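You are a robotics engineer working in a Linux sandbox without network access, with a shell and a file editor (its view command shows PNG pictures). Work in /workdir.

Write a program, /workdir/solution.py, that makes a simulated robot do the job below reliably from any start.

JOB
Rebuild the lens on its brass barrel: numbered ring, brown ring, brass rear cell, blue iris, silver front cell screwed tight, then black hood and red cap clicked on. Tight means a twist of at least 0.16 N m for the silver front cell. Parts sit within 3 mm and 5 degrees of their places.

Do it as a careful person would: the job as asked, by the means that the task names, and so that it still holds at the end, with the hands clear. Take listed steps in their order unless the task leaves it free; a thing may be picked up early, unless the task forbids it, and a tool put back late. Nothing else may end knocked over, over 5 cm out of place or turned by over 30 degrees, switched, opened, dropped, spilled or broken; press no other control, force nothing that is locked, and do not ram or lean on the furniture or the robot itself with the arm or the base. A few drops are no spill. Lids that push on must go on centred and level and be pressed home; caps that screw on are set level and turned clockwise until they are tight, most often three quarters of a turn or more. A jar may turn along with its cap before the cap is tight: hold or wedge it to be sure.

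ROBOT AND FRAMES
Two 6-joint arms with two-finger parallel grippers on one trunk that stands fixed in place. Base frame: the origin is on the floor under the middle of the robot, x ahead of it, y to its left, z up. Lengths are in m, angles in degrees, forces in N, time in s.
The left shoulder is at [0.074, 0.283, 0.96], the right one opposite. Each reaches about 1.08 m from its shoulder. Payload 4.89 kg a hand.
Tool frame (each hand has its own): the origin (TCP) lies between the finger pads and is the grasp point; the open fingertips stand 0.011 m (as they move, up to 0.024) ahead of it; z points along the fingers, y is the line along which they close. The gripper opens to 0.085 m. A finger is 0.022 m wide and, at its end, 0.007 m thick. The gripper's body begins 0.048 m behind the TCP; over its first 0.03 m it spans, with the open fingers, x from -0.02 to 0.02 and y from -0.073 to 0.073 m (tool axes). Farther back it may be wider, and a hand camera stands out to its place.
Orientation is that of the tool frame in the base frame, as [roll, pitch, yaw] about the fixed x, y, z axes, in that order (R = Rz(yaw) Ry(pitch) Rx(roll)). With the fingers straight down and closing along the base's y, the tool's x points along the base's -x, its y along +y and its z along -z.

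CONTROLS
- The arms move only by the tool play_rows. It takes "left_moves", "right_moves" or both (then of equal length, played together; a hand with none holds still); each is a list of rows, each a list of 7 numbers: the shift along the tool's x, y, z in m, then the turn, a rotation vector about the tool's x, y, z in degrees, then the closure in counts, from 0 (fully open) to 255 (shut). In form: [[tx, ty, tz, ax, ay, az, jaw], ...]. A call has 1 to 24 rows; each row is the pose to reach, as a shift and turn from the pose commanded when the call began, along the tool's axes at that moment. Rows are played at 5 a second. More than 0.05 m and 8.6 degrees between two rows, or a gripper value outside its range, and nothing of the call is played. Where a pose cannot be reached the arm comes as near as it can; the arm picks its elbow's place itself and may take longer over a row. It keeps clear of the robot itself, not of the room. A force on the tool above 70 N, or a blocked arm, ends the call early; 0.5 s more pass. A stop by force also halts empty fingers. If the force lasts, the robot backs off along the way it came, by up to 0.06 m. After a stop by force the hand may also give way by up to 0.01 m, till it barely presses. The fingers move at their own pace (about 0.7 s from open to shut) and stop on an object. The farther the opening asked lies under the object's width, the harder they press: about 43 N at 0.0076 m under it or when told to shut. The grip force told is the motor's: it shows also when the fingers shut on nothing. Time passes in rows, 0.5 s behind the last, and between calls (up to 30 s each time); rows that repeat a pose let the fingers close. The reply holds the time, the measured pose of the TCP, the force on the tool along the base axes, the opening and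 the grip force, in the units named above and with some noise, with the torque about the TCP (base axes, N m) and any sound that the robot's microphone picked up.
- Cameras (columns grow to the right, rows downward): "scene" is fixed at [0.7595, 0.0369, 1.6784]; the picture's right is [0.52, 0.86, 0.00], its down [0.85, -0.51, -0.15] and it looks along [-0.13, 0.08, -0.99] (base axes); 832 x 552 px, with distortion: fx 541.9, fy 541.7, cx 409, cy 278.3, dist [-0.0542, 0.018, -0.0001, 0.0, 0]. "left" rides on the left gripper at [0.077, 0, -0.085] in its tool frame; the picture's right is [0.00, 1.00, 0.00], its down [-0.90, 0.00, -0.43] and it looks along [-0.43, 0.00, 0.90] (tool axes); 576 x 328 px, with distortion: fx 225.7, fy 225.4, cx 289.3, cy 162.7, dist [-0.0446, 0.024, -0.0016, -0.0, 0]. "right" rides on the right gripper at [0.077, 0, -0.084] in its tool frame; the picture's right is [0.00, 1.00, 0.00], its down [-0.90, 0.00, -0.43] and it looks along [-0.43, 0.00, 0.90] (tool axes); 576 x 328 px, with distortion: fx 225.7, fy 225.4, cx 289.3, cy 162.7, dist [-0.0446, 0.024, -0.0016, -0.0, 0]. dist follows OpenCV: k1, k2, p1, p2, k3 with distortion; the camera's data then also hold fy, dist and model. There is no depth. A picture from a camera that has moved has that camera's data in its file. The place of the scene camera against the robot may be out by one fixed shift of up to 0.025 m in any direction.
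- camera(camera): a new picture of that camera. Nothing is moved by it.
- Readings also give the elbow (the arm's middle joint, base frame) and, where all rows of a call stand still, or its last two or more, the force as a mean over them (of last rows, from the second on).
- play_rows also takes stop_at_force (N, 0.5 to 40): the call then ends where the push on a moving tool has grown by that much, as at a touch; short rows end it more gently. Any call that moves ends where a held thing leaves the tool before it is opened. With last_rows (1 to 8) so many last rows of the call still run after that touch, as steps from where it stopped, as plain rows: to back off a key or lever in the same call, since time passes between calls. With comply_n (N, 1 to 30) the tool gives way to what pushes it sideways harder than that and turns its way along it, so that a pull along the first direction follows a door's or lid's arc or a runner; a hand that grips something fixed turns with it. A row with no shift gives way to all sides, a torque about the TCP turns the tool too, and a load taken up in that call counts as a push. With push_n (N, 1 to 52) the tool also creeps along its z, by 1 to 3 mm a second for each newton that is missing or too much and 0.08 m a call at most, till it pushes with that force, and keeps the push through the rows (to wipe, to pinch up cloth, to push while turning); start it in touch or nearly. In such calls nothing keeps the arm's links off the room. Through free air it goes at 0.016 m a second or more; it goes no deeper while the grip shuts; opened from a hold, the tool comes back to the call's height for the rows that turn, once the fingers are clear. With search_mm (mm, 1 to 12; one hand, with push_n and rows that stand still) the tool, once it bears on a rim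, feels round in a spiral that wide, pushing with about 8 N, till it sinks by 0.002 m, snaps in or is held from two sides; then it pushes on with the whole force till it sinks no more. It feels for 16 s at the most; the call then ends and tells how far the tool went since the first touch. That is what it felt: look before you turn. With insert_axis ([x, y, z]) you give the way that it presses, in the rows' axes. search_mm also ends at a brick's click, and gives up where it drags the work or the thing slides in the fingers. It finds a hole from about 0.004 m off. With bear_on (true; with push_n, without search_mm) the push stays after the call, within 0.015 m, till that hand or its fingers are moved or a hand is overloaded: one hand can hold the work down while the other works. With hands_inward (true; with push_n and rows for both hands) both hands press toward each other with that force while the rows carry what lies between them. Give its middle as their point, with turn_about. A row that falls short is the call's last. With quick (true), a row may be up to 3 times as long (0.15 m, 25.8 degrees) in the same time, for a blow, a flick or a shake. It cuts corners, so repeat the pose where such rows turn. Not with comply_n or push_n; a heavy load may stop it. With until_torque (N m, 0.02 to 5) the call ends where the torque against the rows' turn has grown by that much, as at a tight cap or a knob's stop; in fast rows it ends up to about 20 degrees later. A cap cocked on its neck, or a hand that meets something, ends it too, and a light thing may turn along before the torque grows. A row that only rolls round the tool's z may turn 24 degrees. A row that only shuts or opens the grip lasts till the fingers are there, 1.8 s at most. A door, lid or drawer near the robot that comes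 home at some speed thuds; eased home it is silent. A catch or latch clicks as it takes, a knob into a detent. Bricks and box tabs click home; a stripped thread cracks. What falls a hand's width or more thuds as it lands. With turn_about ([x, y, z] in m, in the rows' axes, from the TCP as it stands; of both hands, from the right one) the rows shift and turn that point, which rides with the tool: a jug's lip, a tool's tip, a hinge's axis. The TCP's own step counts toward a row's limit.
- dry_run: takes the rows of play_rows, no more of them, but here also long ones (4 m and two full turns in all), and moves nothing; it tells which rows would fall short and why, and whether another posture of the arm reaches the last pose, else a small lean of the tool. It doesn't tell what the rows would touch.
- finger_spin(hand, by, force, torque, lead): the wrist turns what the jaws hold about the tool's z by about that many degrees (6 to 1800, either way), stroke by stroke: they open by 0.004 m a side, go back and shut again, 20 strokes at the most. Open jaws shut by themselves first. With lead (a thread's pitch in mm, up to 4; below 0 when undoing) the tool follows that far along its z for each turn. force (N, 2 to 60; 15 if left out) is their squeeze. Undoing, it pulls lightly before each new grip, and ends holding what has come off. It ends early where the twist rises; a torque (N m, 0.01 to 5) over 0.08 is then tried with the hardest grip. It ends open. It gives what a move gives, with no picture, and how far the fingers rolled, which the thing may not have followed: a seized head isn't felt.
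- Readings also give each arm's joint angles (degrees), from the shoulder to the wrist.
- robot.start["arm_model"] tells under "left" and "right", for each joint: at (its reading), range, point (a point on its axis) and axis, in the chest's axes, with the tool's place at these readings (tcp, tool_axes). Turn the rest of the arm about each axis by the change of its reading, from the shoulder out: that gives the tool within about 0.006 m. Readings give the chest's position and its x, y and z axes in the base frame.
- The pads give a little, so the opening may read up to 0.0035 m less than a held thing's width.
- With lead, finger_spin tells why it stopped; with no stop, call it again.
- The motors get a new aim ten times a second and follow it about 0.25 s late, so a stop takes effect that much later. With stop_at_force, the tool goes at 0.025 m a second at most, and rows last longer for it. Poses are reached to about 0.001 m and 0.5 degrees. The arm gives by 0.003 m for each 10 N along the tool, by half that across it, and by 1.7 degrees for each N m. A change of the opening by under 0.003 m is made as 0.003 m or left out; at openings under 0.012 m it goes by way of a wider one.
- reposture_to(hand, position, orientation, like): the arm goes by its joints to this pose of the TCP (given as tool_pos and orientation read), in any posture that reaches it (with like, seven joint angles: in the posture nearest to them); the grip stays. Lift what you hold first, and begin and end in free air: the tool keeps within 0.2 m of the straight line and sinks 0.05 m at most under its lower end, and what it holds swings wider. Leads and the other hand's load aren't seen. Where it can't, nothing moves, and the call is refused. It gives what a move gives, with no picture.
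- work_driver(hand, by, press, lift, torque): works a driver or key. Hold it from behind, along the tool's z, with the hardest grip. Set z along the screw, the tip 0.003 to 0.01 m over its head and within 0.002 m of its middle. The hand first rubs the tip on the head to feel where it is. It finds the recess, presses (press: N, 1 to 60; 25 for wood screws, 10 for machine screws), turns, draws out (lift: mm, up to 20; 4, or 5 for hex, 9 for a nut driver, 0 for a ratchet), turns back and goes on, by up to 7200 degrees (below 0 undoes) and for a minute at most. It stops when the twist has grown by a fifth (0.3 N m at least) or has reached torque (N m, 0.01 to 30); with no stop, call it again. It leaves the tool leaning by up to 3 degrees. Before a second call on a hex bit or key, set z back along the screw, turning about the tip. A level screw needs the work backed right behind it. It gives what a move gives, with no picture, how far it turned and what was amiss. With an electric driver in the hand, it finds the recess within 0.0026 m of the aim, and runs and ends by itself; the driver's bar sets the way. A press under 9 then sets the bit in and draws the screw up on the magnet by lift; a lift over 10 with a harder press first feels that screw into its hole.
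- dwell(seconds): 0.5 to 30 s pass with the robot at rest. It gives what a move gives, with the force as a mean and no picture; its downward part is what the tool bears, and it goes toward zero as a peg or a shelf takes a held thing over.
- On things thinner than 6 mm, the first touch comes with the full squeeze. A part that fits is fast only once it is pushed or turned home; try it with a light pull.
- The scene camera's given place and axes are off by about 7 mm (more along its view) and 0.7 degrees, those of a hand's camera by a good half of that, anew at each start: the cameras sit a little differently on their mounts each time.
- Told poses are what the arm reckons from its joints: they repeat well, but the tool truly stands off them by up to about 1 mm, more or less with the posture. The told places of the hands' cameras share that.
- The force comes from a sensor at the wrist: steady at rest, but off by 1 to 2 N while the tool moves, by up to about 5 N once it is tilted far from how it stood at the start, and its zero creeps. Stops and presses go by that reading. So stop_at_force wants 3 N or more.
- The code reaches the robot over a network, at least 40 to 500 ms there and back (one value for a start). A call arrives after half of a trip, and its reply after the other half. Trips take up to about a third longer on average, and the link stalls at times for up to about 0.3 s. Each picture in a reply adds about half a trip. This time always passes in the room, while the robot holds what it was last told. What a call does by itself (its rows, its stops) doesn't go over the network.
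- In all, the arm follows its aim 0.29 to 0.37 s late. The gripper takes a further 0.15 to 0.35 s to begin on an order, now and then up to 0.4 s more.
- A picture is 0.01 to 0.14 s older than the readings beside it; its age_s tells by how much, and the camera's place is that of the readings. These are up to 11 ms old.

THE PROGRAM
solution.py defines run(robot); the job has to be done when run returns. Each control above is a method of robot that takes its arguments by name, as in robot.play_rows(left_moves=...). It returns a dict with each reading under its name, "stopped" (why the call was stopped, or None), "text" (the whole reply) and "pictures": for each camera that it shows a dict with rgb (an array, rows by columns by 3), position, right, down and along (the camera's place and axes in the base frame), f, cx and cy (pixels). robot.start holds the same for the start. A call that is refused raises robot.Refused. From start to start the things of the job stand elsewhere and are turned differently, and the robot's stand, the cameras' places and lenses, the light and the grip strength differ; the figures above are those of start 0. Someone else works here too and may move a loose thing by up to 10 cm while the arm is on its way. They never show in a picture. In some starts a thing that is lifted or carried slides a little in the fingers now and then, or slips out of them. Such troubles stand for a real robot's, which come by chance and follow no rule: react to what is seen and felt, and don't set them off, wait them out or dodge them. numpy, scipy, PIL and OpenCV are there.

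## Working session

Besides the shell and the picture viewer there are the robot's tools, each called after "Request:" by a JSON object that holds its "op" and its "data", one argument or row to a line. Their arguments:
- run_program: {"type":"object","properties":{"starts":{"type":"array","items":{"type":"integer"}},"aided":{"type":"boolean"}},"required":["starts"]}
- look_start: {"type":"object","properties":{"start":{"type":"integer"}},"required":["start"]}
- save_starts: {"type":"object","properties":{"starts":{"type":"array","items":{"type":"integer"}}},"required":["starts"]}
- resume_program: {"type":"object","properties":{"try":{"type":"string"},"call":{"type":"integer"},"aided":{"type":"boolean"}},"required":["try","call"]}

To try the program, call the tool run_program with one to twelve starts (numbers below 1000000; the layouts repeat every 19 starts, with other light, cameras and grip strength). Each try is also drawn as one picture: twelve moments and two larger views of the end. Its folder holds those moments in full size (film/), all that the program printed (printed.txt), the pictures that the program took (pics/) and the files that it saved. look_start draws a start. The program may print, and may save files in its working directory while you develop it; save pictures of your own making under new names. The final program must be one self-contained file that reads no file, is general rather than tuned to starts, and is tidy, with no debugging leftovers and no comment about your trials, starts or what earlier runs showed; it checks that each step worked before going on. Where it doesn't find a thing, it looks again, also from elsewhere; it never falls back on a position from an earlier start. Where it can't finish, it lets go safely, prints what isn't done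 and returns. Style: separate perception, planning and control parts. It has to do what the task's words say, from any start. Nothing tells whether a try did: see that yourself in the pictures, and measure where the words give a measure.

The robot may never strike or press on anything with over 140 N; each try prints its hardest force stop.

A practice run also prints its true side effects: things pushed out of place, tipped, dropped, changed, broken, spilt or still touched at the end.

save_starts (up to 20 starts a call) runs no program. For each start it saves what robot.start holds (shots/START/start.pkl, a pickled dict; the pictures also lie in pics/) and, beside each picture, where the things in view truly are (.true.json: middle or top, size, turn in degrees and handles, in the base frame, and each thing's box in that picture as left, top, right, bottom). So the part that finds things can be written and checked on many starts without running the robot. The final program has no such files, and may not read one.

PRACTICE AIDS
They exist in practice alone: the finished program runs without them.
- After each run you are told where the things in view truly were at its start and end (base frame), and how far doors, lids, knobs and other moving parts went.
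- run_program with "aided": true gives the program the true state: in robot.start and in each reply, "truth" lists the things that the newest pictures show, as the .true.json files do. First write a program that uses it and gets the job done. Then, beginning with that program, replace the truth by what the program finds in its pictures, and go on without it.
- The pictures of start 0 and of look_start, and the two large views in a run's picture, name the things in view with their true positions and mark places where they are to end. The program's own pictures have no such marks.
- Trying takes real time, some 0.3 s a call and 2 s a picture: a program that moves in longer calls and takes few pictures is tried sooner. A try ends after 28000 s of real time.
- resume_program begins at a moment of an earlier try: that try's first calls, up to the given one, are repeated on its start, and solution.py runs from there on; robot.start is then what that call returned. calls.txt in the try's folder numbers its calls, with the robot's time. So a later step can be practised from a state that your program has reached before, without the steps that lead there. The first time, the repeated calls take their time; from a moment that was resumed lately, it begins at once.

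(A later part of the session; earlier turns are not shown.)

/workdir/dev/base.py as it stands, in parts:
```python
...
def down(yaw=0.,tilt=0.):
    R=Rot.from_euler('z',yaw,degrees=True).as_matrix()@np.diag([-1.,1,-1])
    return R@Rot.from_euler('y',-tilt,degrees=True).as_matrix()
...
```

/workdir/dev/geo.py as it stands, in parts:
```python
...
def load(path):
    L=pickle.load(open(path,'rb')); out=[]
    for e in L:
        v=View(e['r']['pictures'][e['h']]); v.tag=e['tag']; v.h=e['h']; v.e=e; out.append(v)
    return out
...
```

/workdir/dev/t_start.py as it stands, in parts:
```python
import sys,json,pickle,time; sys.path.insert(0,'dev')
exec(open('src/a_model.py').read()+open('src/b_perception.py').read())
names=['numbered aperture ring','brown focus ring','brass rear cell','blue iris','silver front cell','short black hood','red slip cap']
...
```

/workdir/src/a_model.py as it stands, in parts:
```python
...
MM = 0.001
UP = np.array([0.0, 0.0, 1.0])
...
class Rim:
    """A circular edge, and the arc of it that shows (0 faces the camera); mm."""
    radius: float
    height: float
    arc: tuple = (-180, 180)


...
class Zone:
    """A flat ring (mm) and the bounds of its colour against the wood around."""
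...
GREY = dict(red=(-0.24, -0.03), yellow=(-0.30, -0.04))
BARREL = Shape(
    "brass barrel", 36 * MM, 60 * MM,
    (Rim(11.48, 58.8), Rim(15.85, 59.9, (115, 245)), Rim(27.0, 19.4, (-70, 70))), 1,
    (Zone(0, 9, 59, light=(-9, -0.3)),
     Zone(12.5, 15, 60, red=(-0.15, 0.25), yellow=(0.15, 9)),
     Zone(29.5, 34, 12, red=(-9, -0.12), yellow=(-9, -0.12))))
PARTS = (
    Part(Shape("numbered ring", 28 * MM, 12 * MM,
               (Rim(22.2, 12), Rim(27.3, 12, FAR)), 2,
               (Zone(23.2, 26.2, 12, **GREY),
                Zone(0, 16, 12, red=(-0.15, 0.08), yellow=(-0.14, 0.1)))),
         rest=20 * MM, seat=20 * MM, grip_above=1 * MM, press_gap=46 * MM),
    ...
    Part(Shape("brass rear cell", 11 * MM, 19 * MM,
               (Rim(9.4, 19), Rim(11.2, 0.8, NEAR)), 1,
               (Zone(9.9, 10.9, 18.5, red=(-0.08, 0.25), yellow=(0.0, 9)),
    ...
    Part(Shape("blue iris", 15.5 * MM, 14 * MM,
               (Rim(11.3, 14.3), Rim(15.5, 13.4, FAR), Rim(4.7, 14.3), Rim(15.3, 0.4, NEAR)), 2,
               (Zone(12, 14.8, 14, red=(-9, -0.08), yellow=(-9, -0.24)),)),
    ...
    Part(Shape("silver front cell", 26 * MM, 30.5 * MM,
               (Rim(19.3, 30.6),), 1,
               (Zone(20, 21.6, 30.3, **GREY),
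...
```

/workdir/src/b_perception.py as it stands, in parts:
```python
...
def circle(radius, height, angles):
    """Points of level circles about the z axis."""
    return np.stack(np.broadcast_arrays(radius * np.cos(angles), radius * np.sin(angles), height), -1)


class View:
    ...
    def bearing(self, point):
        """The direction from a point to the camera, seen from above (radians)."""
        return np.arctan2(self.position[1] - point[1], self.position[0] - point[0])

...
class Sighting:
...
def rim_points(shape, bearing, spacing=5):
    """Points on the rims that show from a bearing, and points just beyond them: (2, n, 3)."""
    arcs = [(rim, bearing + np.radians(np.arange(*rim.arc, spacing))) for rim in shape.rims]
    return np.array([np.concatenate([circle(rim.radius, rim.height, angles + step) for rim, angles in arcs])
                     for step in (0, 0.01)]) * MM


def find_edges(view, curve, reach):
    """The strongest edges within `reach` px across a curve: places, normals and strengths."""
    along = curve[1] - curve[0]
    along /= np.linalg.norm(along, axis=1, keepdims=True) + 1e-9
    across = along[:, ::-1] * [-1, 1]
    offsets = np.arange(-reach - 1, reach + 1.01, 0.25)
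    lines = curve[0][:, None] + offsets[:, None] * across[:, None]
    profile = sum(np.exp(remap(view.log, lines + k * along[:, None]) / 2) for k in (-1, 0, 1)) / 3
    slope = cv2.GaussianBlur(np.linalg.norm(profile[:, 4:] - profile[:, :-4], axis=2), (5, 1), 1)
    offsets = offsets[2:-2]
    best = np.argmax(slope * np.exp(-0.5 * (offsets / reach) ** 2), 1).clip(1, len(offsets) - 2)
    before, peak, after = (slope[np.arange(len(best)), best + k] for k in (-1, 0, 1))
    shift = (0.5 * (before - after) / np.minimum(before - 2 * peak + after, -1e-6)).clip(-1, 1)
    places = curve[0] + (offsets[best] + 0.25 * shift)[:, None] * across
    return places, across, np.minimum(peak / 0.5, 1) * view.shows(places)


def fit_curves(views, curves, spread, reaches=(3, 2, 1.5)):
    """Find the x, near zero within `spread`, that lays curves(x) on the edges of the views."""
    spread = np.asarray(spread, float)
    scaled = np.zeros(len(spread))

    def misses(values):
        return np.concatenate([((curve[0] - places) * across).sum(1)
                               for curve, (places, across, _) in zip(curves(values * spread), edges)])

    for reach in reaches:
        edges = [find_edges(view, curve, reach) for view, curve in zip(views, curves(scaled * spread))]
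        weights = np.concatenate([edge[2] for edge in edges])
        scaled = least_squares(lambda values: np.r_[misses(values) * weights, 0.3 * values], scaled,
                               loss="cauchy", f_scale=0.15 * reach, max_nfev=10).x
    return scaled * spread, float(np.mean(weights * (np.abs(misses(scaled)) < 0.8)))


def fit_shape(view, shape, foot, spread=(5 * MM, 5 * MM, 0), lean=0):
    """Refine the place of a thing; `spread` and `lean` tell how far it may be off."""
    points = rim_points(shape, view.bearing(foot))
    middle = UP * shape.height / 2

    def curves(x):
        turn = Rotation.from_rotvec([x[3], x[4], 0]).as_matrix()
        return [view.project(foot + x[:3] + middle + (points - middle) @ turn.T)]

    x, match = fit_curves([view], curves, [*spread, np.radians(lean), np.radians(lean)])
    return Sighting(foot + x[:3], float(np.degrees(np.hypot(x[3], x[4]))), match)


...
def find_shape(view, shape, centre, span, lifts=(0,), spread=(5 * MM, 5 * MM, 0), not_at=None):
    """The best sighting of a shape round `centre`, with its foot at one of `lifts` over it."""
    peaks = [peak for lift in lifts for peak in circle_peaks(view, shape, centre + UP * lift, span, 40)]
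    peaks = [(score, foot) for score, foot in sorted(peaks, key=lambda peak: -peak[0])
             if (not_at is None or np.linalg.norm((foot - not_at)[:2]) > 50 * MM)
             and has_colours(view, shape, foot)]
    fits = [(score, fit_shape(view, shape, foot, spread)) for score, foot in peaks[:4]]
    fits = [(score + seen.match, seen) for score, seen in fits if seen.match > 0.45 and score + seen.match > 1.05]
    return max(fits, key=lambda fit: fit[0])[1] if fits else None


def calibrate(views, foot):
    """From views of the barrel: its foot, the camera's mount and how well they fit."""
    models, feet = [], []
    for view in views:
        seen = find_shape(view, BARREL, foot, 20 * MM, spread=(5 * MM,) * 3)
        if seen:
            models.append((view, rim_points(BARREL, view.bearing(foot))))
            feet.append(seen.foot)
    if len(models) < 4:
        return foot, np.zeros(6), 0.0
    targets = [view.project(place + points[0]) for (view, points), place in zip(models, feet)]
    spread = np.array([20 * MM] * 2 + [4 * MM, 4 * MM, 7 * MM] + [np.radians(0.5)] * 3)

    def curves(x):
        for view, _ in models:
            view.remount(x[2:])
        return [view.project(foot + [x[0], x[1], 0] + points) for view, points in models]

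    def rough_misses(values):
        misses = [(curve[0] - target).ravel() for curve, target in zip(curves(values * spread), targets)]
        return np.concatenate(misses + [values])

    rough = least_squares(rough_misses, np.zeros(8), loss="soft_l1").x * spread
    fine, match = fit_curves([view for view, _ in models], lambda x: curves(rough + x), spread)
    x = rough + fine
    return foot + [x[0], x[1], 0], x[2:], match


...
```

View /tmp/b.png

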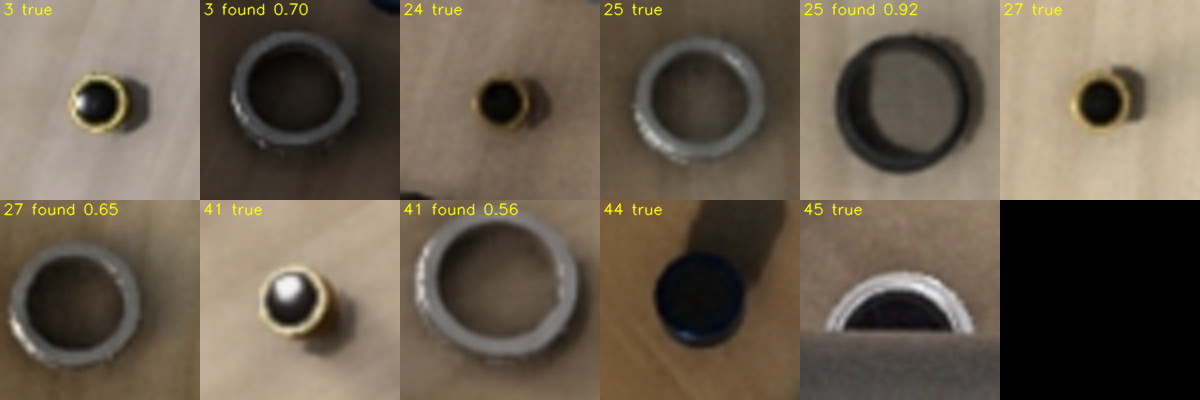

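```bash
cd /workdir; python3 - <<'EOF'
import re
p='src/a_model.py'; s=open(p).read()
s=s.replace('''    """A circular edge, and the arc of it that shows (0 faces the camera); mm."""
    radius: float
    height: float
    arc: tuple = (-180, 180)
''','''    """A circular edge (mm), the arc of it that shows (0 faces the camera), and its kind."""
    radius: float
    height: float
    arc: tuple = (-180, 180)
    dark_inside: bool = False
''')
s=s.replace('Rim(11.48, 58.8)','Rim(11.48, 58.8, dark_inside=True)').replace('Rim(9.4, 19)','Rim(9.4, 19, dark_inside=True)').replace('Rim(19.3, 30.6)','Rim(19.3, 30.6, dark_inside=True)').replace('Rim(4.7, 14.3)','Rim(4.7, 14.3, dark_inside=True)')
s=s.replace('Zone(23.2, 26.2, 12, **GREY)','Zone(23.2, 26.2, 12, light=(-0.6, 9), **GREY)')
open(p,'w').write(s)
p='src/b_perception.py'; s=open(p).read()
s=s.replace('''    return np.array([np.concatenate([circle(rim.radius, rim.height, angles + step) for rim, angles in arcs])
                     for step in (0, 0.01)]) * MM
''','''    points = [np.concatenate([circle(rim.radius, rim.height, angles + step) for rim, angles in arcs])
              for step in (0, 0.01)]
    return np.array(points) * MM, np.concatenate([np.full(len(angles), rim.dark_inside) for rim, angles in arcs])
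''').replace('''that show from a bearing, and points just beyond them: (2, n, 3)."""''','''that show, paired with points just beyond (2, n, 3), and which are dark inside."""''')
s=s.replace('def find_edges(view, curve, reach):','def find_edges(view, curve, dark_inside, reach):')
s=s.replace('''    slope = cv2.GaussianBlur(np.linalg.norm(profile[:, 4:] - profile[:, :-4], axis=2), (5, 1), 1)
''','''    change = profile[:, 4:] - profile[:, :-4]
    fitting = ~dark_inside[:, None] | (change.sum(2) > 0)
    slope = cv2.GaussianBlur(np.linalg.norm(change, axis=2) * fitting, (5, 1), 1)
''')
s=s.replace('def fit_curves(views, curves, spread,','def fit_curves(views, curves, dark_inside, spread,').replace('find_edges(view, curve, reach) for','find_edges(view, curve, dark_inside, reach) for')
s=s.replace('    points = rim_points(shape, view.bearing(foot))\n','    points, dark_inside = rim_points(shape, view.bearing(foot))\n').replace('fit_curves([view], curves, [*','fit_curves([view], curves, dark_inside, [*')
s=s.replace('''            models.append((view, rim_points(BARREL, view.bearing(foot))))
''','''            points, dark_inside = rim_points(BARREL, view.bearing(foot))
            models.append((view, points))
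''').replace('lambda x: curves(rough + x), spread)','lambda x: curves(rough + x), dark_inside, spread)')
s=s.replace('''    fits = [(score + seen.match, seen) for score, seen in fits if seen.match > 0.45 and score + seen.match > 1.05]
''','''    fits = [(score + seen.match / 2, seen) for score, seen in fits if seen.match > 0.35 and score + seen.match / 2 > 0.85]
''')
open(p,'w').write(s)
EOF
cat > src/c_planning.py <<'EOF'
# ---------------------------------------------------------------------------
# Planning
# ---------------------------------------------------------------------------

WIDEST = 85 * MM
FINGER_HALF_WIDTH = 11 * MM
TRAVEL_HEIGHT = 0.135  # of the hand's lowest point over the bench


@dataclass(frozen=True)
class Pose:
    """A tool pose.  At yaw 0 the camera is on the robot's side; tilt swings the tips away from it."""
    position: np.ndarray
    yaw: float = 0.0
    tilt: float = 0.0

    @property
    def axes(self):
        return Rotation.from_euler("yz", [180 - self.tilt, self.yaw], degrees=True).as_matrix()

    def moved(self, shift):
        return replace(self, position=self.position + shift)

    def at_height(self, z):
        return self.moved(UP * (z - self.position[2]))

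    def toward(self, other, share):
        return Pose(*(a + (b - a) * share for a, b in zip((self.position, self.yaw, self.tilt),
                                                          (other.position, other.yaw, other.tilt))))

    def place(self, points):
        """Tool-frame points in the base frame."""
        return self.position + points @ self.axes.T


class Reach:
    """What an arm can reach, from the lengths of its links."""

    def __init__(self, model, chest_position, chest_axes):
        points = np.array(chest_position) + np.array(model["point"] + [model["tcp"]]) @ np.array(chest_axes)
        side = np.array(model["axis"][1]) @ np.array(chest_axes)
        links = np.diff(points[[1, 3, 4, 5, 6, 7]], axis=0)
        lengths = np.linalg.norm(links - np.outer(links @ side, side), axis=1)
        self.base = points[0]
        self.stretch = lengths[0] + lengths[1]
        self.wrist, self.tool = np.linalg.norm(links[3:], axis=1)
        self.offset = (points[6] - points[0]) @ side
        self.roll_limit = min(np.abs(model["range"][6])) - 8

    def heading(self, pose):
        """The direction of the arm's plane."""
        x, y, _ = pose.position - self.tool * pose.axes[:, 2] - self.base
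        return np.degrees(np.arctan2(y, x) - np.arcsin(np.clip(self.offset / np.hypot(x, y), -1, 1)))

    def spare(self, pose):
        """How much farther the elbow could stretch."""
        heading = np.radians(self.heading(pose))
        side = np.array([-np.sin(heading), np.cos(heading), 0])
        forward = np.cross(pose.axes[:, 2], side)
        wrist = (pose.position - self.tool * pose.axes[:, 2] - self.base
                 - self.wrist * forward / np.linalg.norm(forward))
        return self.stretch - np.linalg.norm(wrist - (wrist @ side) * side)

    def allows(self, *poses, spare=10 * MM):
        return all(self.spare(pose) >= spare and abs(pose.yaw - self.heading(pose)) <= self.roll_limit
                   for pose in poses)

    def facing(self, position):
        """Fingers straight down at a position, with the wrist in the middle of its range."""
        return Pose(position, self.heading(Pose(position)))

    def nearest(self, position):
        """Like `facing`, drawn in toward the shoulder as far as needed."""
        inward = (self.base - position) * [1, 1, 0]
        poses = (self.facing(position + inward * share) for share in np.arange(0, 0.9, 0.01))
        return next(pose for pose in poses if self.allows(pose, spare=20 * MM))


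def tips_ahead(opening):
    """How far the fingertips stand ahead of the TCP."""
    return np.interp(opening / MM, [0, 11, 25, 38, 52, 62, 72, 85],
                     [23.8, 24.2, 23.9, 22.8, 20.5, 18.4, 15.4, 11.0]) * MM


def finger_points(opening, side):
    """Points on the outside of one finger, in the tool frame."""
    half, tip = opening / 2, tips_ahead(opening)
    sections = [(0.011, half, tip), (0.011, half + 0.008, tip), (0.011, half + 0.015, tip - 0.022),
                (0.014, half + 0.022, tip - 0.04), (0.02, half + 0.034, -0.045), (0.02, half, -0.045)]
    return np.array([(x * k, y * side, z) for x, y, z in sections for k in (-1, 0, 1)])


def hand_points(opening):
    """Points on the underside of the hand and its camera, in the tool frame."""
    camera = [(x, y, z) for x, z in ((0.055, -0.08), (0.1, -0.068)) for y in (-0.025, 0, 0.025)]
    body = circle(0.04, -0.06, np.radians(np.arange(0, 360, 45)))
    return np.vstack([finger_points(opening, 1), finger_points(opening, -1), camera, body])


def column(shape, foot):
    """Points that wrap a standing thing."""
    angles = np.radians(np.arange(0, 360, 20))
    return foot + np.vstack([circle(shape.radius + 3 * MM, z, angles) for z in (-2 * MM, shape.height + 2 * MM)])


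def raised_for_travel(pose, opening, bench_z):
    lowest = pose.place(hand_points(opening))[:, 2].min()
    return pose.moved(UP * (bench_z + TRAVEL_HEIGHT - lowest))


def grasp_pose(shape, foot, above, yaw, tilt=0.0):
    """The pose that takes a standing thing with the fingers' lowest corner `above` its foot."""
    axes = Pose(foot, yaw, tilt).axes
    slope = axes[2, 0]
    aim = np.array([-FINGER_HALF_WIDTH * slope, 0, tips_ahead(2 * shape.radius)])
    corner_drop = FINGER_HALF_WIDTH * abs(slope) * (1 - abs(slope))
    return Pose(foot + UP * (above + corner_drop) - axes @ aim, yaw, tilt)


def clearance(points, posts):
    """The least gap between points and upright posts, given as rows of x, y, radius and top."""
    beside = np.linalg.norm(points[:, None, :2] - posts[:, :2], axis=2) - posts[:, 2]
    return np.maximum(beside, points[:, None, 2] - posts[:, 3]).min()


def crowding(pose, opening, bench_z, posts, clutter_at):
    """A cost for how near the hand comes to known things and to whatever else is seen."""
    points = pose.place(hand_points(opening))
    low = points[points[:, 2] < bench_z + 45 * MM]
    weights = 1 / (1 + (low[:, 2] - bench_z) / (10 * MM))
    seen = np.nan_to_num(clutter_at(low * [1, 1, 0] + UP * bench_z), nan=0.15)
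    gap = clearance(points, posts)
    return (max(0, 1 - gap / (20 * MM)) * 4 + 20 * (gap < 3 * MM)
            + 6 * (seen * weights).sum() / weights.sum())


def grasps(reach, shape, foot, above, opening, tilts):
    """For each yaw, the least tilted grasp that the arm can reach and lift from."""
    heading = reach.facing(foot).yaw
    for yaw in heading + np.arange(-165, 166, 15):
        outward = 1 if abs(yaw - heading) < 90 else -1
        for tilt in tilts:
            pose = grasp_pose(shape, foot, above, yaw, outward * tilt)
            if (reach.allows(pose, pose.moved(UP * 60 * MM), spare=8 * MM)
                    and pose.place(hand_points(opening))[:, 2].min() > foot[2]):
                yield pose
                break


def free_spots(shape, region, posts, clutter_at):
    """Feet inside the convex hull of `region` (bench points) with bare wood around, and their gaps."""
    hull = cv2.convexHull(region[:, :2].astype(np.float32))
    low, high = region.min(0), region.max(0)
    patch = circle(np.linspace(0, shape.radius + 20 * MM, 6)[:, None], 0.0,
                   np.radians(np.arange(0, 360, 15))).reshape(-1, 3)
    for x in np.arange(low[0], high[0], 12 * MM):
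        for y in np.arange(low[1], high[1], 12 * MM):
            foot = np.array([x, y, low[2]])
            gap = clearance(foot[None], posts) - shape.radius
            if gap > 22 * MM and cv2.pointPolygonTest(hull, (float(x), float(y)), True) > 0:
                if np.nan_to_num(clutter_at(foot + patch), nan=0.2).mean() < 0.03:
                    yield foot, gap


EOF
python3 - <<'EOF'
import pickle
exec(open('src/a_model.py').read()+open('src/b_perception.py').read()+open('src/c_planning.py').read())
import sys; sys.path.insert(0,'dev'); import base
print(np.abs(Pose(UP,30,20).axes-base.down(30,20)).max())
d=pickle.load(open('shots/0/start.pkl','rb'))
for h in ('left','right'):
    r=Reach(d['arm_model'][h],d['chest position'],d['chest axes']); print(vars(r))
    p=Pose(np.array(d[h+'_tool_pos'])); e=np.radians(d[h+'_joint angles'][3]); print(r.heading(p),d[h+'_joint angles'],r.stretch-r.spare(p),np.sqrt(.425**2+.392**2+2*.425*.392*np.cos(e)))
print(r.spare(Pose(np.array([.888,-.02,.789]))),r.spare(Pose(np.array([.888,-.02,.879]))),r.spare(Pose(np.array([.898,-.02,.789]))))
for g in grasps(r,PARTS[2].shape,np.array([1.05,-.131,.74]),.002,.04,range(0,61,5)): print(np.round(g.position,3),round(g.yaw),g.tilt)
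EOF
```

```text
1.6653345369377348e-16
{'base': array([0.059832, 0.420024, 0.96    ]), 'stretch': np.float64(0.8169595387042283), 'wrist': np.float64(0.1413586629830715), 'tool': np.float64(0.1421000703729705), 'offset': np.float64(-0.1340423114467664), 'roll_limit': np.float64(167.0)}
5.814367739854367 [-5.8, 12.5, 0.0, 88.5, 101.0, 90.0, -5.8] 0.49730767735276793 0.5856715454725313
{'base': array([ 0.060168, -0.419976,  0.96    ]), 'stretch': np.float64(0.8170264289988511), 'wrist': np.float64(0.1414603888081974), 'tool': np.float64(0.142000035211269), 'offset': np.float64(0.13403312144529597), 'roll_limit': np.float64(167.0)}
18.63980233244666 [18.6, 11.8, 0.0, 95.4, 107.2, 90.0, 18.6] 0.4654618727623836 0.5503926870901094
0.048367281971428366 0.04649616311245941 0.03926301705649371
```

```bash
cd /workdir && ls -R . | grep -v png | head -80 && cat src/a_model.py
```

```text
.:
dev
pics
runs
shots
solution.py
src
start0

./dev:
base.py
fit1.py
fit2.py
fit3.py
geo.py
mont.py
stat1.py
t_start.py

./pics:

./runs:
002_start0
003_start0
004_start0
005_start0
006_start0
007_start0

./runs/002_start0:
calls.txt
film
log.pkl
pics
printed.txt
solution.py

./runs/002_start0/film:

./runs/002_start0/pics:
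000_left.json
000_right.json
000_scene.json
002_left.json
004_left.json
007_left.json
009_left.json
012_left.json
016_left.json
020_left.json
025_left.json
030_left.json
034_left.json
039_left.json
045_right.json
050_right.json

./runs/003_start0:
calls.txt
film
log.pkl
pics
printed.txt
solution.py

./runs/003_start0/film:

./runs/003_start0/pics:
000_left.json
000_right.json
000_scene.json
035_left.json
039_left.json
042_left.json
046_left.json
049_left.json
053_left.json
056_left.json
060_left.json
"""Rebuild a lens on its brass barrel.

The arm that reaches the barrel best calibrates its camera on it and fits the
parts with its fingers straight down.  What lies beyond its reach is first
fetched nearer.  Lengths are in m and angles in degrees.
"""
from dataclasses import dataclass, replace

import cv2
import numpy as np
from scipy.optimize import least_squares
from scipy.spatial.transform import Rotation

MM = 0.001
UP = np.array([0.0, 0.0, 1.0])
BENCH_Z = 0.74  # nominal height of the bench; the real one is felt for


# ---------------------------------------------------------------------------
# The things of the job
# ---------------------------------------------------------------------------

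@dataclass(frozen=True)
class Rim:
    """A circular edge (mm), the arc of it that shows (0 faces the camera), and its kind."""
    radius: float
    height: float
    arc: tuple = (-180, 180)
    dark_inside: bool = False


@dataclass(frozen=True)
class Zone:
    """A flat ring (mm) and the bounds of its colour against the wood around."""
    inner: float
    outer: float
    height: float
    light: tuple = (-9, 9)
    red: tuple = (-9, 9)
    yellow: tuple = (-9, 9)


@dataclass(frozen=True)
class Shape:
    """A round thing standing upright; the first `top_rims` rims lie in its top."""
    name: str
    radius: float
    height: float
    rims: tuple
    top_rims: int
    zones: tuple


@dataclass(frozen=True)
class Part:
    """A shape and how it goes on; heights are those of its foot over the bench."""
    shape: Shape
    rest: float            # where it comes to rest when merely set on
    seat: float            # where it ends
    grip_above: float      # the fingertips stay so far over its foot
    fixing: str = "loose"  # or "screw", "click"
    press_gap: float = 0   # opening at which the fingertips bear on its top

    @property
    def name(self):
        return self.shape.name


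FAR, NEAR = (95, 265), (-55, 55)
GREY = dict(red=(-0.24, -0.03), yellow=(-0.30, -0.04))

BARREL = Shape(
    "brass barrel", 36 * MM, 60 * MM,
    (Rim(11.48, 58.8, dark_inside=True), Rim(15.85, 59.9, (115, 245)), Rim(27.0, 19.4, (-70, 70))), 1,
    (Zone(0, 9, 59, light=(-9, -0.3)),
     Zone(12.5, 15, 60, red=(-0.15, 0.25), yellow=(0.15, 9)),
     Zone(29.5, 34, 12, red=(-9, -0.12), yellow=(-9, -0.12))))

PARTS = (
    Part(Shape("numbered ring", 28 * MM, 12 * MM,
               (Rim(22.2, 12), Rim(27.3, 12, FAR)), 2,
               (Zone(23.2, 26.2, 12, light=(-0.6, 9), **GREY),
                Zone(0, 16, 12, red=(-0.15, 0.08), yellow=(-0.14, 0.1)))),
         rest=20 * MM, seat=20 * MM, grip_above=1 * MM, press_gap=46 * MM),
    Part(Shape("brown ring", 28 * MM, 20 * MM,
               (Rim(20.3, 20), Rim(27.9, 20, FAR), Rim(28.1, 0.6, NEAR)), 2,
               (Zone(21.5, 26.5, 20, red=(0.1, 0.45), yellow=(-0.02, 0.3)),)),
         rest=32 * MM, seat=32 * MM, grip_above=2 * MM, press_gap=42 * MM),
    Part(Shape("brass rear cell", 11 * MM, 19 * MM,
               (Rim(9.4, 19, dark_inside=True), Rim(11.2, 0.8, NEAR)), 1,
               (Zone(9.9, 10.9, 18.5, red=(-0.08, 0.25), yellow=(0.0, 9)),
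                Zone(0, 7.5, 19, red=(-0.2, 0.1), yellow=(-0.3, 0.15)))),
         rest=52 * MM, seat=52 * MM, grip_above=9.5 * MM, press_gap=17 * MM),
    Part(Shape("blue iris", 15.5 * MM, 14 * MM,
               (Rim(11.3, 14.3), Rim(15.5, 13.4, FAR), Rim(4.7, 14.3, dark_inside=True), Rim(15.3, 0.4, NEAR)), 2,
               (Zone(12, 14.8, 14, red=(-9, -0.08), yellow=(-9, -0.24)),)),
         rest=60 * MM, seat=60 * MM, grip_above=1.5 * MM, press_gap=22 * MM),
    Part(Shape("silver front cell", 26 * MM, 30.5 * MM,
               (Rim(19.3, 30.6, dark_inside=True),), 1,
               (Zone(20, 21.6, 30.3, **GREY),
                Zone(0, 17, 30.5, red=(-0.22, 0.0), yellow=(-0.5, -0.1)))),
         rest=55 * MM, seat=52 * MM, grip_above=2 * MM, fixing="screw", press_gap=39 * MM),
    Part(Shape("black hood", 27.3 * MM, 24 * MM,
               (Rim(25.0, 23.8, FAR), Rim(27.1, 0.3, (-70, 70))), 1,
               (Zone(23.7, 24.7, 24, light=(-9, -0.45), red=(-0.16, 0.05), yellow=(-0.2, 0.05)),)),
         rest=75.5 * MM, seat=74.3 * MM, grip_above=2 * MM, fixing="click", press_gap=42 * MM),
    Part(Shape("red cap", 27.8 * MM, 11.4 * MM,
               (Rim(27.7, 11.1, FAR), Rim(27.7, 0.2, (-70, 70))), 1,
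               (Zone(0, 25, 11.4, red=(0.2, 9), yellow=(-0.25, -0.02)),)),
         rest=92 * MM, seat=90.5 * MM, grip_above=1 * MM, fixing="click", press_gap=42 * MM),
)
```

```bash
cd /workdir && cat src/b_perception.py
```

```text
# ---------------------------------------------------------------------------
# Perception
# ---------------------------------------------------------------------------

def remap(image, pixels):
    """Bilinear samples of an image at an array (a, b, 2) of pixels."""
    return cv2.remap(image, pixels.astype(np.float32), None, cv2.INTER_LINEAR,
                     borderMode=cv2.BORDER_REPLICATE)


def circle(radius, height, angles):
    """Points of level circles about the z axis."""
    return np.stack(np.broadcast_arrays(radius * np.cos(angles), radius * np.sin(angles), height), -1)


class View:
    """A picture with its camera.  `mount` shifts and turns the camera in its own axes."""

    def __init__(self, picture, mount=np.zeros(6)):
        u, _, vt = np.linalg.svd(np.column_stack([picture[k] for k in ("right", "down", "along")]))
        self.told = np.array(picture["position"], float), u @ vt
        self.focal = np.array([picture["f"], picture.get("fy", picture["f"])])
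        self.middle = np.array([picture["cx"], picture["cy"]])
        self.dist = np.array(picture.get("dist", np.zeros(5)), float)
        self.size = np.array(picture["rgb"].shape[1::-1])
        self.log = np.log(cv2.GaussianBlur(picture["rgb"].astype(np.float32), (0, 0), 0.6) + 12)
        red, green, blue = cv2.split(self.log)
        self.tone = cv2.merge([(red + green + blue) / 3, red - green, green - blue])
        self.wood = self._wood_tone()
        self.remount(mount)

    def _wood_tone(self):
        tones = cv2.blur(self.tone, (5, 5))[::4, ::4].reshape(-1, 3)
        warm = tones[(tones[:, 0] > 3.8) & (np.abs(tones[:, 1:] - 0.22) < 0.19).all(1)]
        if len(warm) < 50:
            return np.median(tones, 0)
        return np.median(warm[warm[:, 0] >= np.median(warm[:, 0])], 0)

    def remount(self, mount):
        position, axes = self.told
        self.position = position + axes @ mount[:3]
        self.axes = axes @ Rotation.from_rotvec(mount[3:]).as_matrix()

    def project(self, points):
        local = (points - self.position) @ self.axes
        x, y = (np.clip(local[..., i] / np.maximum(local[..., 2], 1e-3), -2, 2) for i in (0, 1))
        k1, k2, p1, p2, k3 = self.dist
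        r2 = x * x + y * y
        gain = 1 + r2 * (k1 + r2 * (k2 + r2 * k3))
        bent = np.stack([x * gain + 2 * p1 * x * y + p2 * (r2 + 2 * x * x),
                         y * gain + 2 * p2 * x * y + p1 * (r2 + 2 * y * y)], -1)
        return bent * self.focal + self.middle

    def shows(self, pixels):
        return ((pixels >= 1) & (pixels <= self.size - 2)).all(-1)

    def bearing(self, point):
        """The direction from a point to the camera, seen from above (radians)."""
        return np.arctan2(self.position[1] - point[1], self.position[0] - point[0])

    def tones(self, foot, inner, outer, height):
        """The tones (light, red, yellow) on a level ring round an upright axis."""
        ring = circle(np.linspace(inner, outer, 5)[:, None], height, np.radians(np.arange(0, 360, 7.5)))
        pixels = self.project(foot + ring)
        return remap(self.tone, pixels)[self.shows(pixels)]


@dataclass
class Sighting:
    """Where a thing's foot is, how its axis leans and how well its rims match (0 to 1)."""
    foot: np.ndarray
    lean: float
    match: float


def rim_points(shape, bearing, spacing=5):
    """Points on the rims that show, paired with points just beyond (2, n, 3), and which are dark inside."""
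    arcs = [(rim, bearing + np.radians(np.arange(*rim.arc, spacing))) for rim in shape.rims]
    points = [np.concatenate([circle(rim.radius, rim.height, angles + step) for rim, angles in arcs])
              for step in (0, 0.01)]
    return np.array(points) * MM, np.concatenate([np.full(len(angles), rim.dark_inside) for rim, angles in arcs])


def find_edges(view, curve, dark_inside, reach):
    """The strongest edges within `reach` px across a curve: places, normals and strengths."""
    along = curve[1] - curve[0]
    along /= np.linalg.norm(along, axis=1, keepdims=True) + 1e-9
    across = along[:, ::-1] * [-1, 1]
    offsets = np.arange(-reach - 1, reach + 1.01, 0.25)
    lines = curve[0][:, None] + offsets[:, None] * across[:, None]
    profile = sum(np.exp(remap(view.log, lines + k * along[:, None]) / 2) for k in (-1, 0, 1)) / 3
    change = profile[:, 4:] - profile[:, :-4]
    fitting = ~dark_inside[:, None] | (change.sum(2) > 0)
    slope = cv2.GaussianBlur(np.linalg.norm(change, axis=2) * fitting, (5, 1), 1)
    offsets = offsets[2:-2]
    best = np.argmax(slope * np.exp(-0.5 * (offsets / reach) ** 2), 1).clip(1, len(offsets) - 2)
    before, peak, after = (slope[np.arange(len(best)), best + k] for k in (-1, 0, 1))
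    shift = (0.5 * (before - after) / np.minimum(before - 2 * peak + after, -1e-6)).clip(-1, 1)
    places = curve[0] + (offsets[best] + 0.25 * shift)[:, None] * across
    return places, across, np.minimum(peak / 0.5, 1) * view.shows(places)


def fit_curves(views, curves, dark_inside, spread, reaches=(3, 2, 1.5)):
    """Find the x, near zero within `spread`, that lays curves(x) on the edges of the views."""
    spread = np.asarray(spread, float)
    scaled = np.zeros(len(spread))

    def misses(values):
        return np.concatenate([((curve[0] - places) * across).sum(1)
                               for curve, (places, across, _) in zip(curves(values * spread), edges)])

    for reach in reaches:
        edges = [find_edges(view, curve, dark_inside, reach) for view, curve in zip(views, curves(scaled * spread))]
        weights = np.concatenate([edge[2] for edge in edges])
        scaled = least_squares(lambda values: np.r_[misses(values) * weights, 0.3 * values], scaled,
                               loss="cauchy", f_scale=0.15 * reach, max_nfev=10).x
    return scaled * spread, float(np.mean(weights * (np.abs(misses(scaled)) < 0.8)))


def fit_shape(view, shape, foot, spread=(5 * MM, 5 * MM, 0), lean=0):
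    """Refine the place of a thing; `spread` and `lean` tell how far it may be off."""
    points, dark_inside = rim_points(shape, view.bearing(foot))
    middle = UP * shape.height / 2

    def curves(x):
        turn = Rotation.from_rotvec([x[3], x[4], 0]).as_matrix()
        return [view.project(foot + x[:3] + middle + (points - middle) @ turn.T)]

    x, match = fit_curves([view], curves, dark_inside, [*spread, np.radians(lean), np.radians(lean)])
    return Sighting(foot + x[:3], float(np.degrees(np.hypot(x[3], x[4]))), match)


def has_colours(view, shape, foot):
    """Whether the colours at a place are those of the shape."""
    around = view.tones(foot, shape.radius + 8 * MM, shape.radius + 22 * MM, shape.height)
    if len(around) < 60:
        return False
    wooden = around[(np.abs(around[:, 1:] - view.wood[1:]) < 0.12).all(1) & (around[:, 0] > 3.4)]
    wood = np.median(wooden, 0) if len(wooden) > 40 else view.wood
    for zone in shape.zones:
        tones = view.tones(foot, zone.inner * MM, zone.outer * MM, zone.height * MM)
        if len(tones) < 120:
            return False
        low, high = np.transpose([zone.light, zone.red, zone.yellow])
        tone = np.median(tones, 0) - wood
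        if ((tone < low) | (tone > high)).any():
            return False
    return True


def circle_peaks(view, shape, centre, span, count):
    """Places within `span` of `centre`, level with it, where edges run round like the top rims."""
    rims = shape.rims[:shape.top_rims]
    top = centre + UP * rims[0].height * MM
    cell = np.clip(np.linalg.norm(top - view.position) / view.focal[0], 0.6 * MM, 1.2 * MM)
    radii = [rim.radius * MM / cell for rim in rims]
    margin = int(max(radii)) + 3
    steps = np.arange(-int(span / cell) - margin, int(span / cell) + margin + 1) * cell
    grid = np.stack(np.broadcast_arrays(steps[None], steps[:, None], 0.0), -1)
    pixels = view.project(top + grid)
    plan = remap(view.log, pixels)
    dx, dy = (cv2.Sobel(plan, cv2.CV_32F, *order) / 8 for order in ((1, 0), (0, 1)))
    xx, yy, xy = (dx * dx).sum(2), (dy * dy).sum(2), (dx * dy).sum(2)
    scale = (view.shows(pixels) / (xx + yy + 0.025 ** 2)).astype(np.float32)
    y, x = np.mgrid[-margin:margin + 1, -margin:margin + 1]
    rings = [np.exp(-0.5 * ((np.hypot(x, y) - radius) / 0.6) ** 2) for radius in radii]
    kernel = np.mean([ring / ring.sum() for ring in rings], 0) * np.exp(2j * np.arctan2(y, x))
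    score = (cv2.filter2D((xx - yy) * scale, -1, kernel.real)
             + cv2.filter2D(2 * xy * scale, -1, kernel.imag))
    score[np.linalg.norm(grid, axis=2) > span] = 0
    rows, columns = np.nonzero((score > 0.3) & (score >= cv2.dilate(score, np.ones((5, 5)))))
    order = np.argsort(-score[rows, columns])[:count]
    return [(float(score[i, j]), centre + grid[i, j]) for i, j in zip(rows[order], columns[order])]


def find_shape(view, shape, centre, span, lifts=(0,), spread=(5 * MM, 5 * MM, 0), not_at=None):
    """The best sighting of a shape round `centre`, with its foot at one of `lifts` over it."""
    peaks = [peak for lift in lifts for peak in circle_peaks(view, shape, centre + UP * lift, span, 40)]
    peaks = [(score, foot) for score, foot in sorted(peaks, key=lambda peak: -peak[0])
             if (not_at is None or np.linalg.norm((foot - not_at)[:2]) > 50 * MM)
             and has_colours(view, shape, foot)]
    fits = [(score, fit_shape(view, shape, foot, spread)) for score, foot in peaks[:4]]
    fits = [(score + seen.match / 2, seen) for score, seen in fits if seen.match > 0.35 and score + seen.match / 2 > 0.85]
    return max(fits, key=lambda fit: fit[0])[1] if fits else None


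def calibrate(views, foot):
    """From views of the barrel: its foot, the camera's mount and how well they fit."""
    models, feet = [], []
    for view in views:
        seen = find_shape(view, BARREL, foot, 20 * MM, spread=(5 * MM,) * 3)
        if seen:
            points, dark_inside = rim_points(BARREL, view.bearing(foot))
            models.append((view, points))
            feet.append(seen.foot)
    if len(models) < 4:
        return foot, np.zeros(6), 0.0
    targets = [view.project(place + points[0]) for (view, points), place in zip(models, feet)]
    spread = np.array([20 * MM] * 2 + [4 * MM, 4 * MM, 7 * MM] + [np.radians(0.5)] * 3)

    def curves(x):
        for view, _ in models:
            view.remount(x[2:])
        return [view.project(foot + [x[0], x[1], 0] + points) for view, points in models]

    def rough_misses(values):
        misses = [(curve[0] - target).ravel() for curve, target in zip(curves(values * spread), targets)]
        return np.concatenate(misses + [values])

    rough = least_squares(rough_misses, np.zeros(8), loss="soft_l1").x * spread
    fine, match = fit_curves([view for view, _ in models], lambda x: curves(rough + x), dark_inside, spread)
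    x = rough + fine
    return foot + [x[0], x[1], 0], x[2:], match


def clutter(view, points, hidden=()):
    """Per point of the bench: 1 where it isn't bare wood, 0 where it is, NaN where it doesn't show.

    `hidden` lists clouds of points whose outlines cover the view.
    """
    tone = cv2.GaussianBlur(view.tone, (0, 0), 1.2)
    slope = np.hypot(*(cv2.Sobel(tone[..., 0], cv2.CV_32F, *order) / 8 for order in ((1, 0), (0, 1))))
    tint = np.abs(tone[..., 1:] - view.wood[1:] - [0.02, 0.03]).max(2)
    busy = ((slope > 0.07) | (tint > 0.13) | (tone[..., 0] < 3.3)).astype(np.float32)
    for cloud in hidden:
        cv2.fillConvexPoly(busy, cv2.convexHull(np.round(view.project(cloud)).astype(np.int32)), np.nan)
    pixels = view.project(points)
    column, row = np.moveaxis(np.clip(np.round(pixels), 0, view.size - 1).astype(int), -1, 0)
    return np.where(view.shows(pixels), busy[row, column], np.nan)
```

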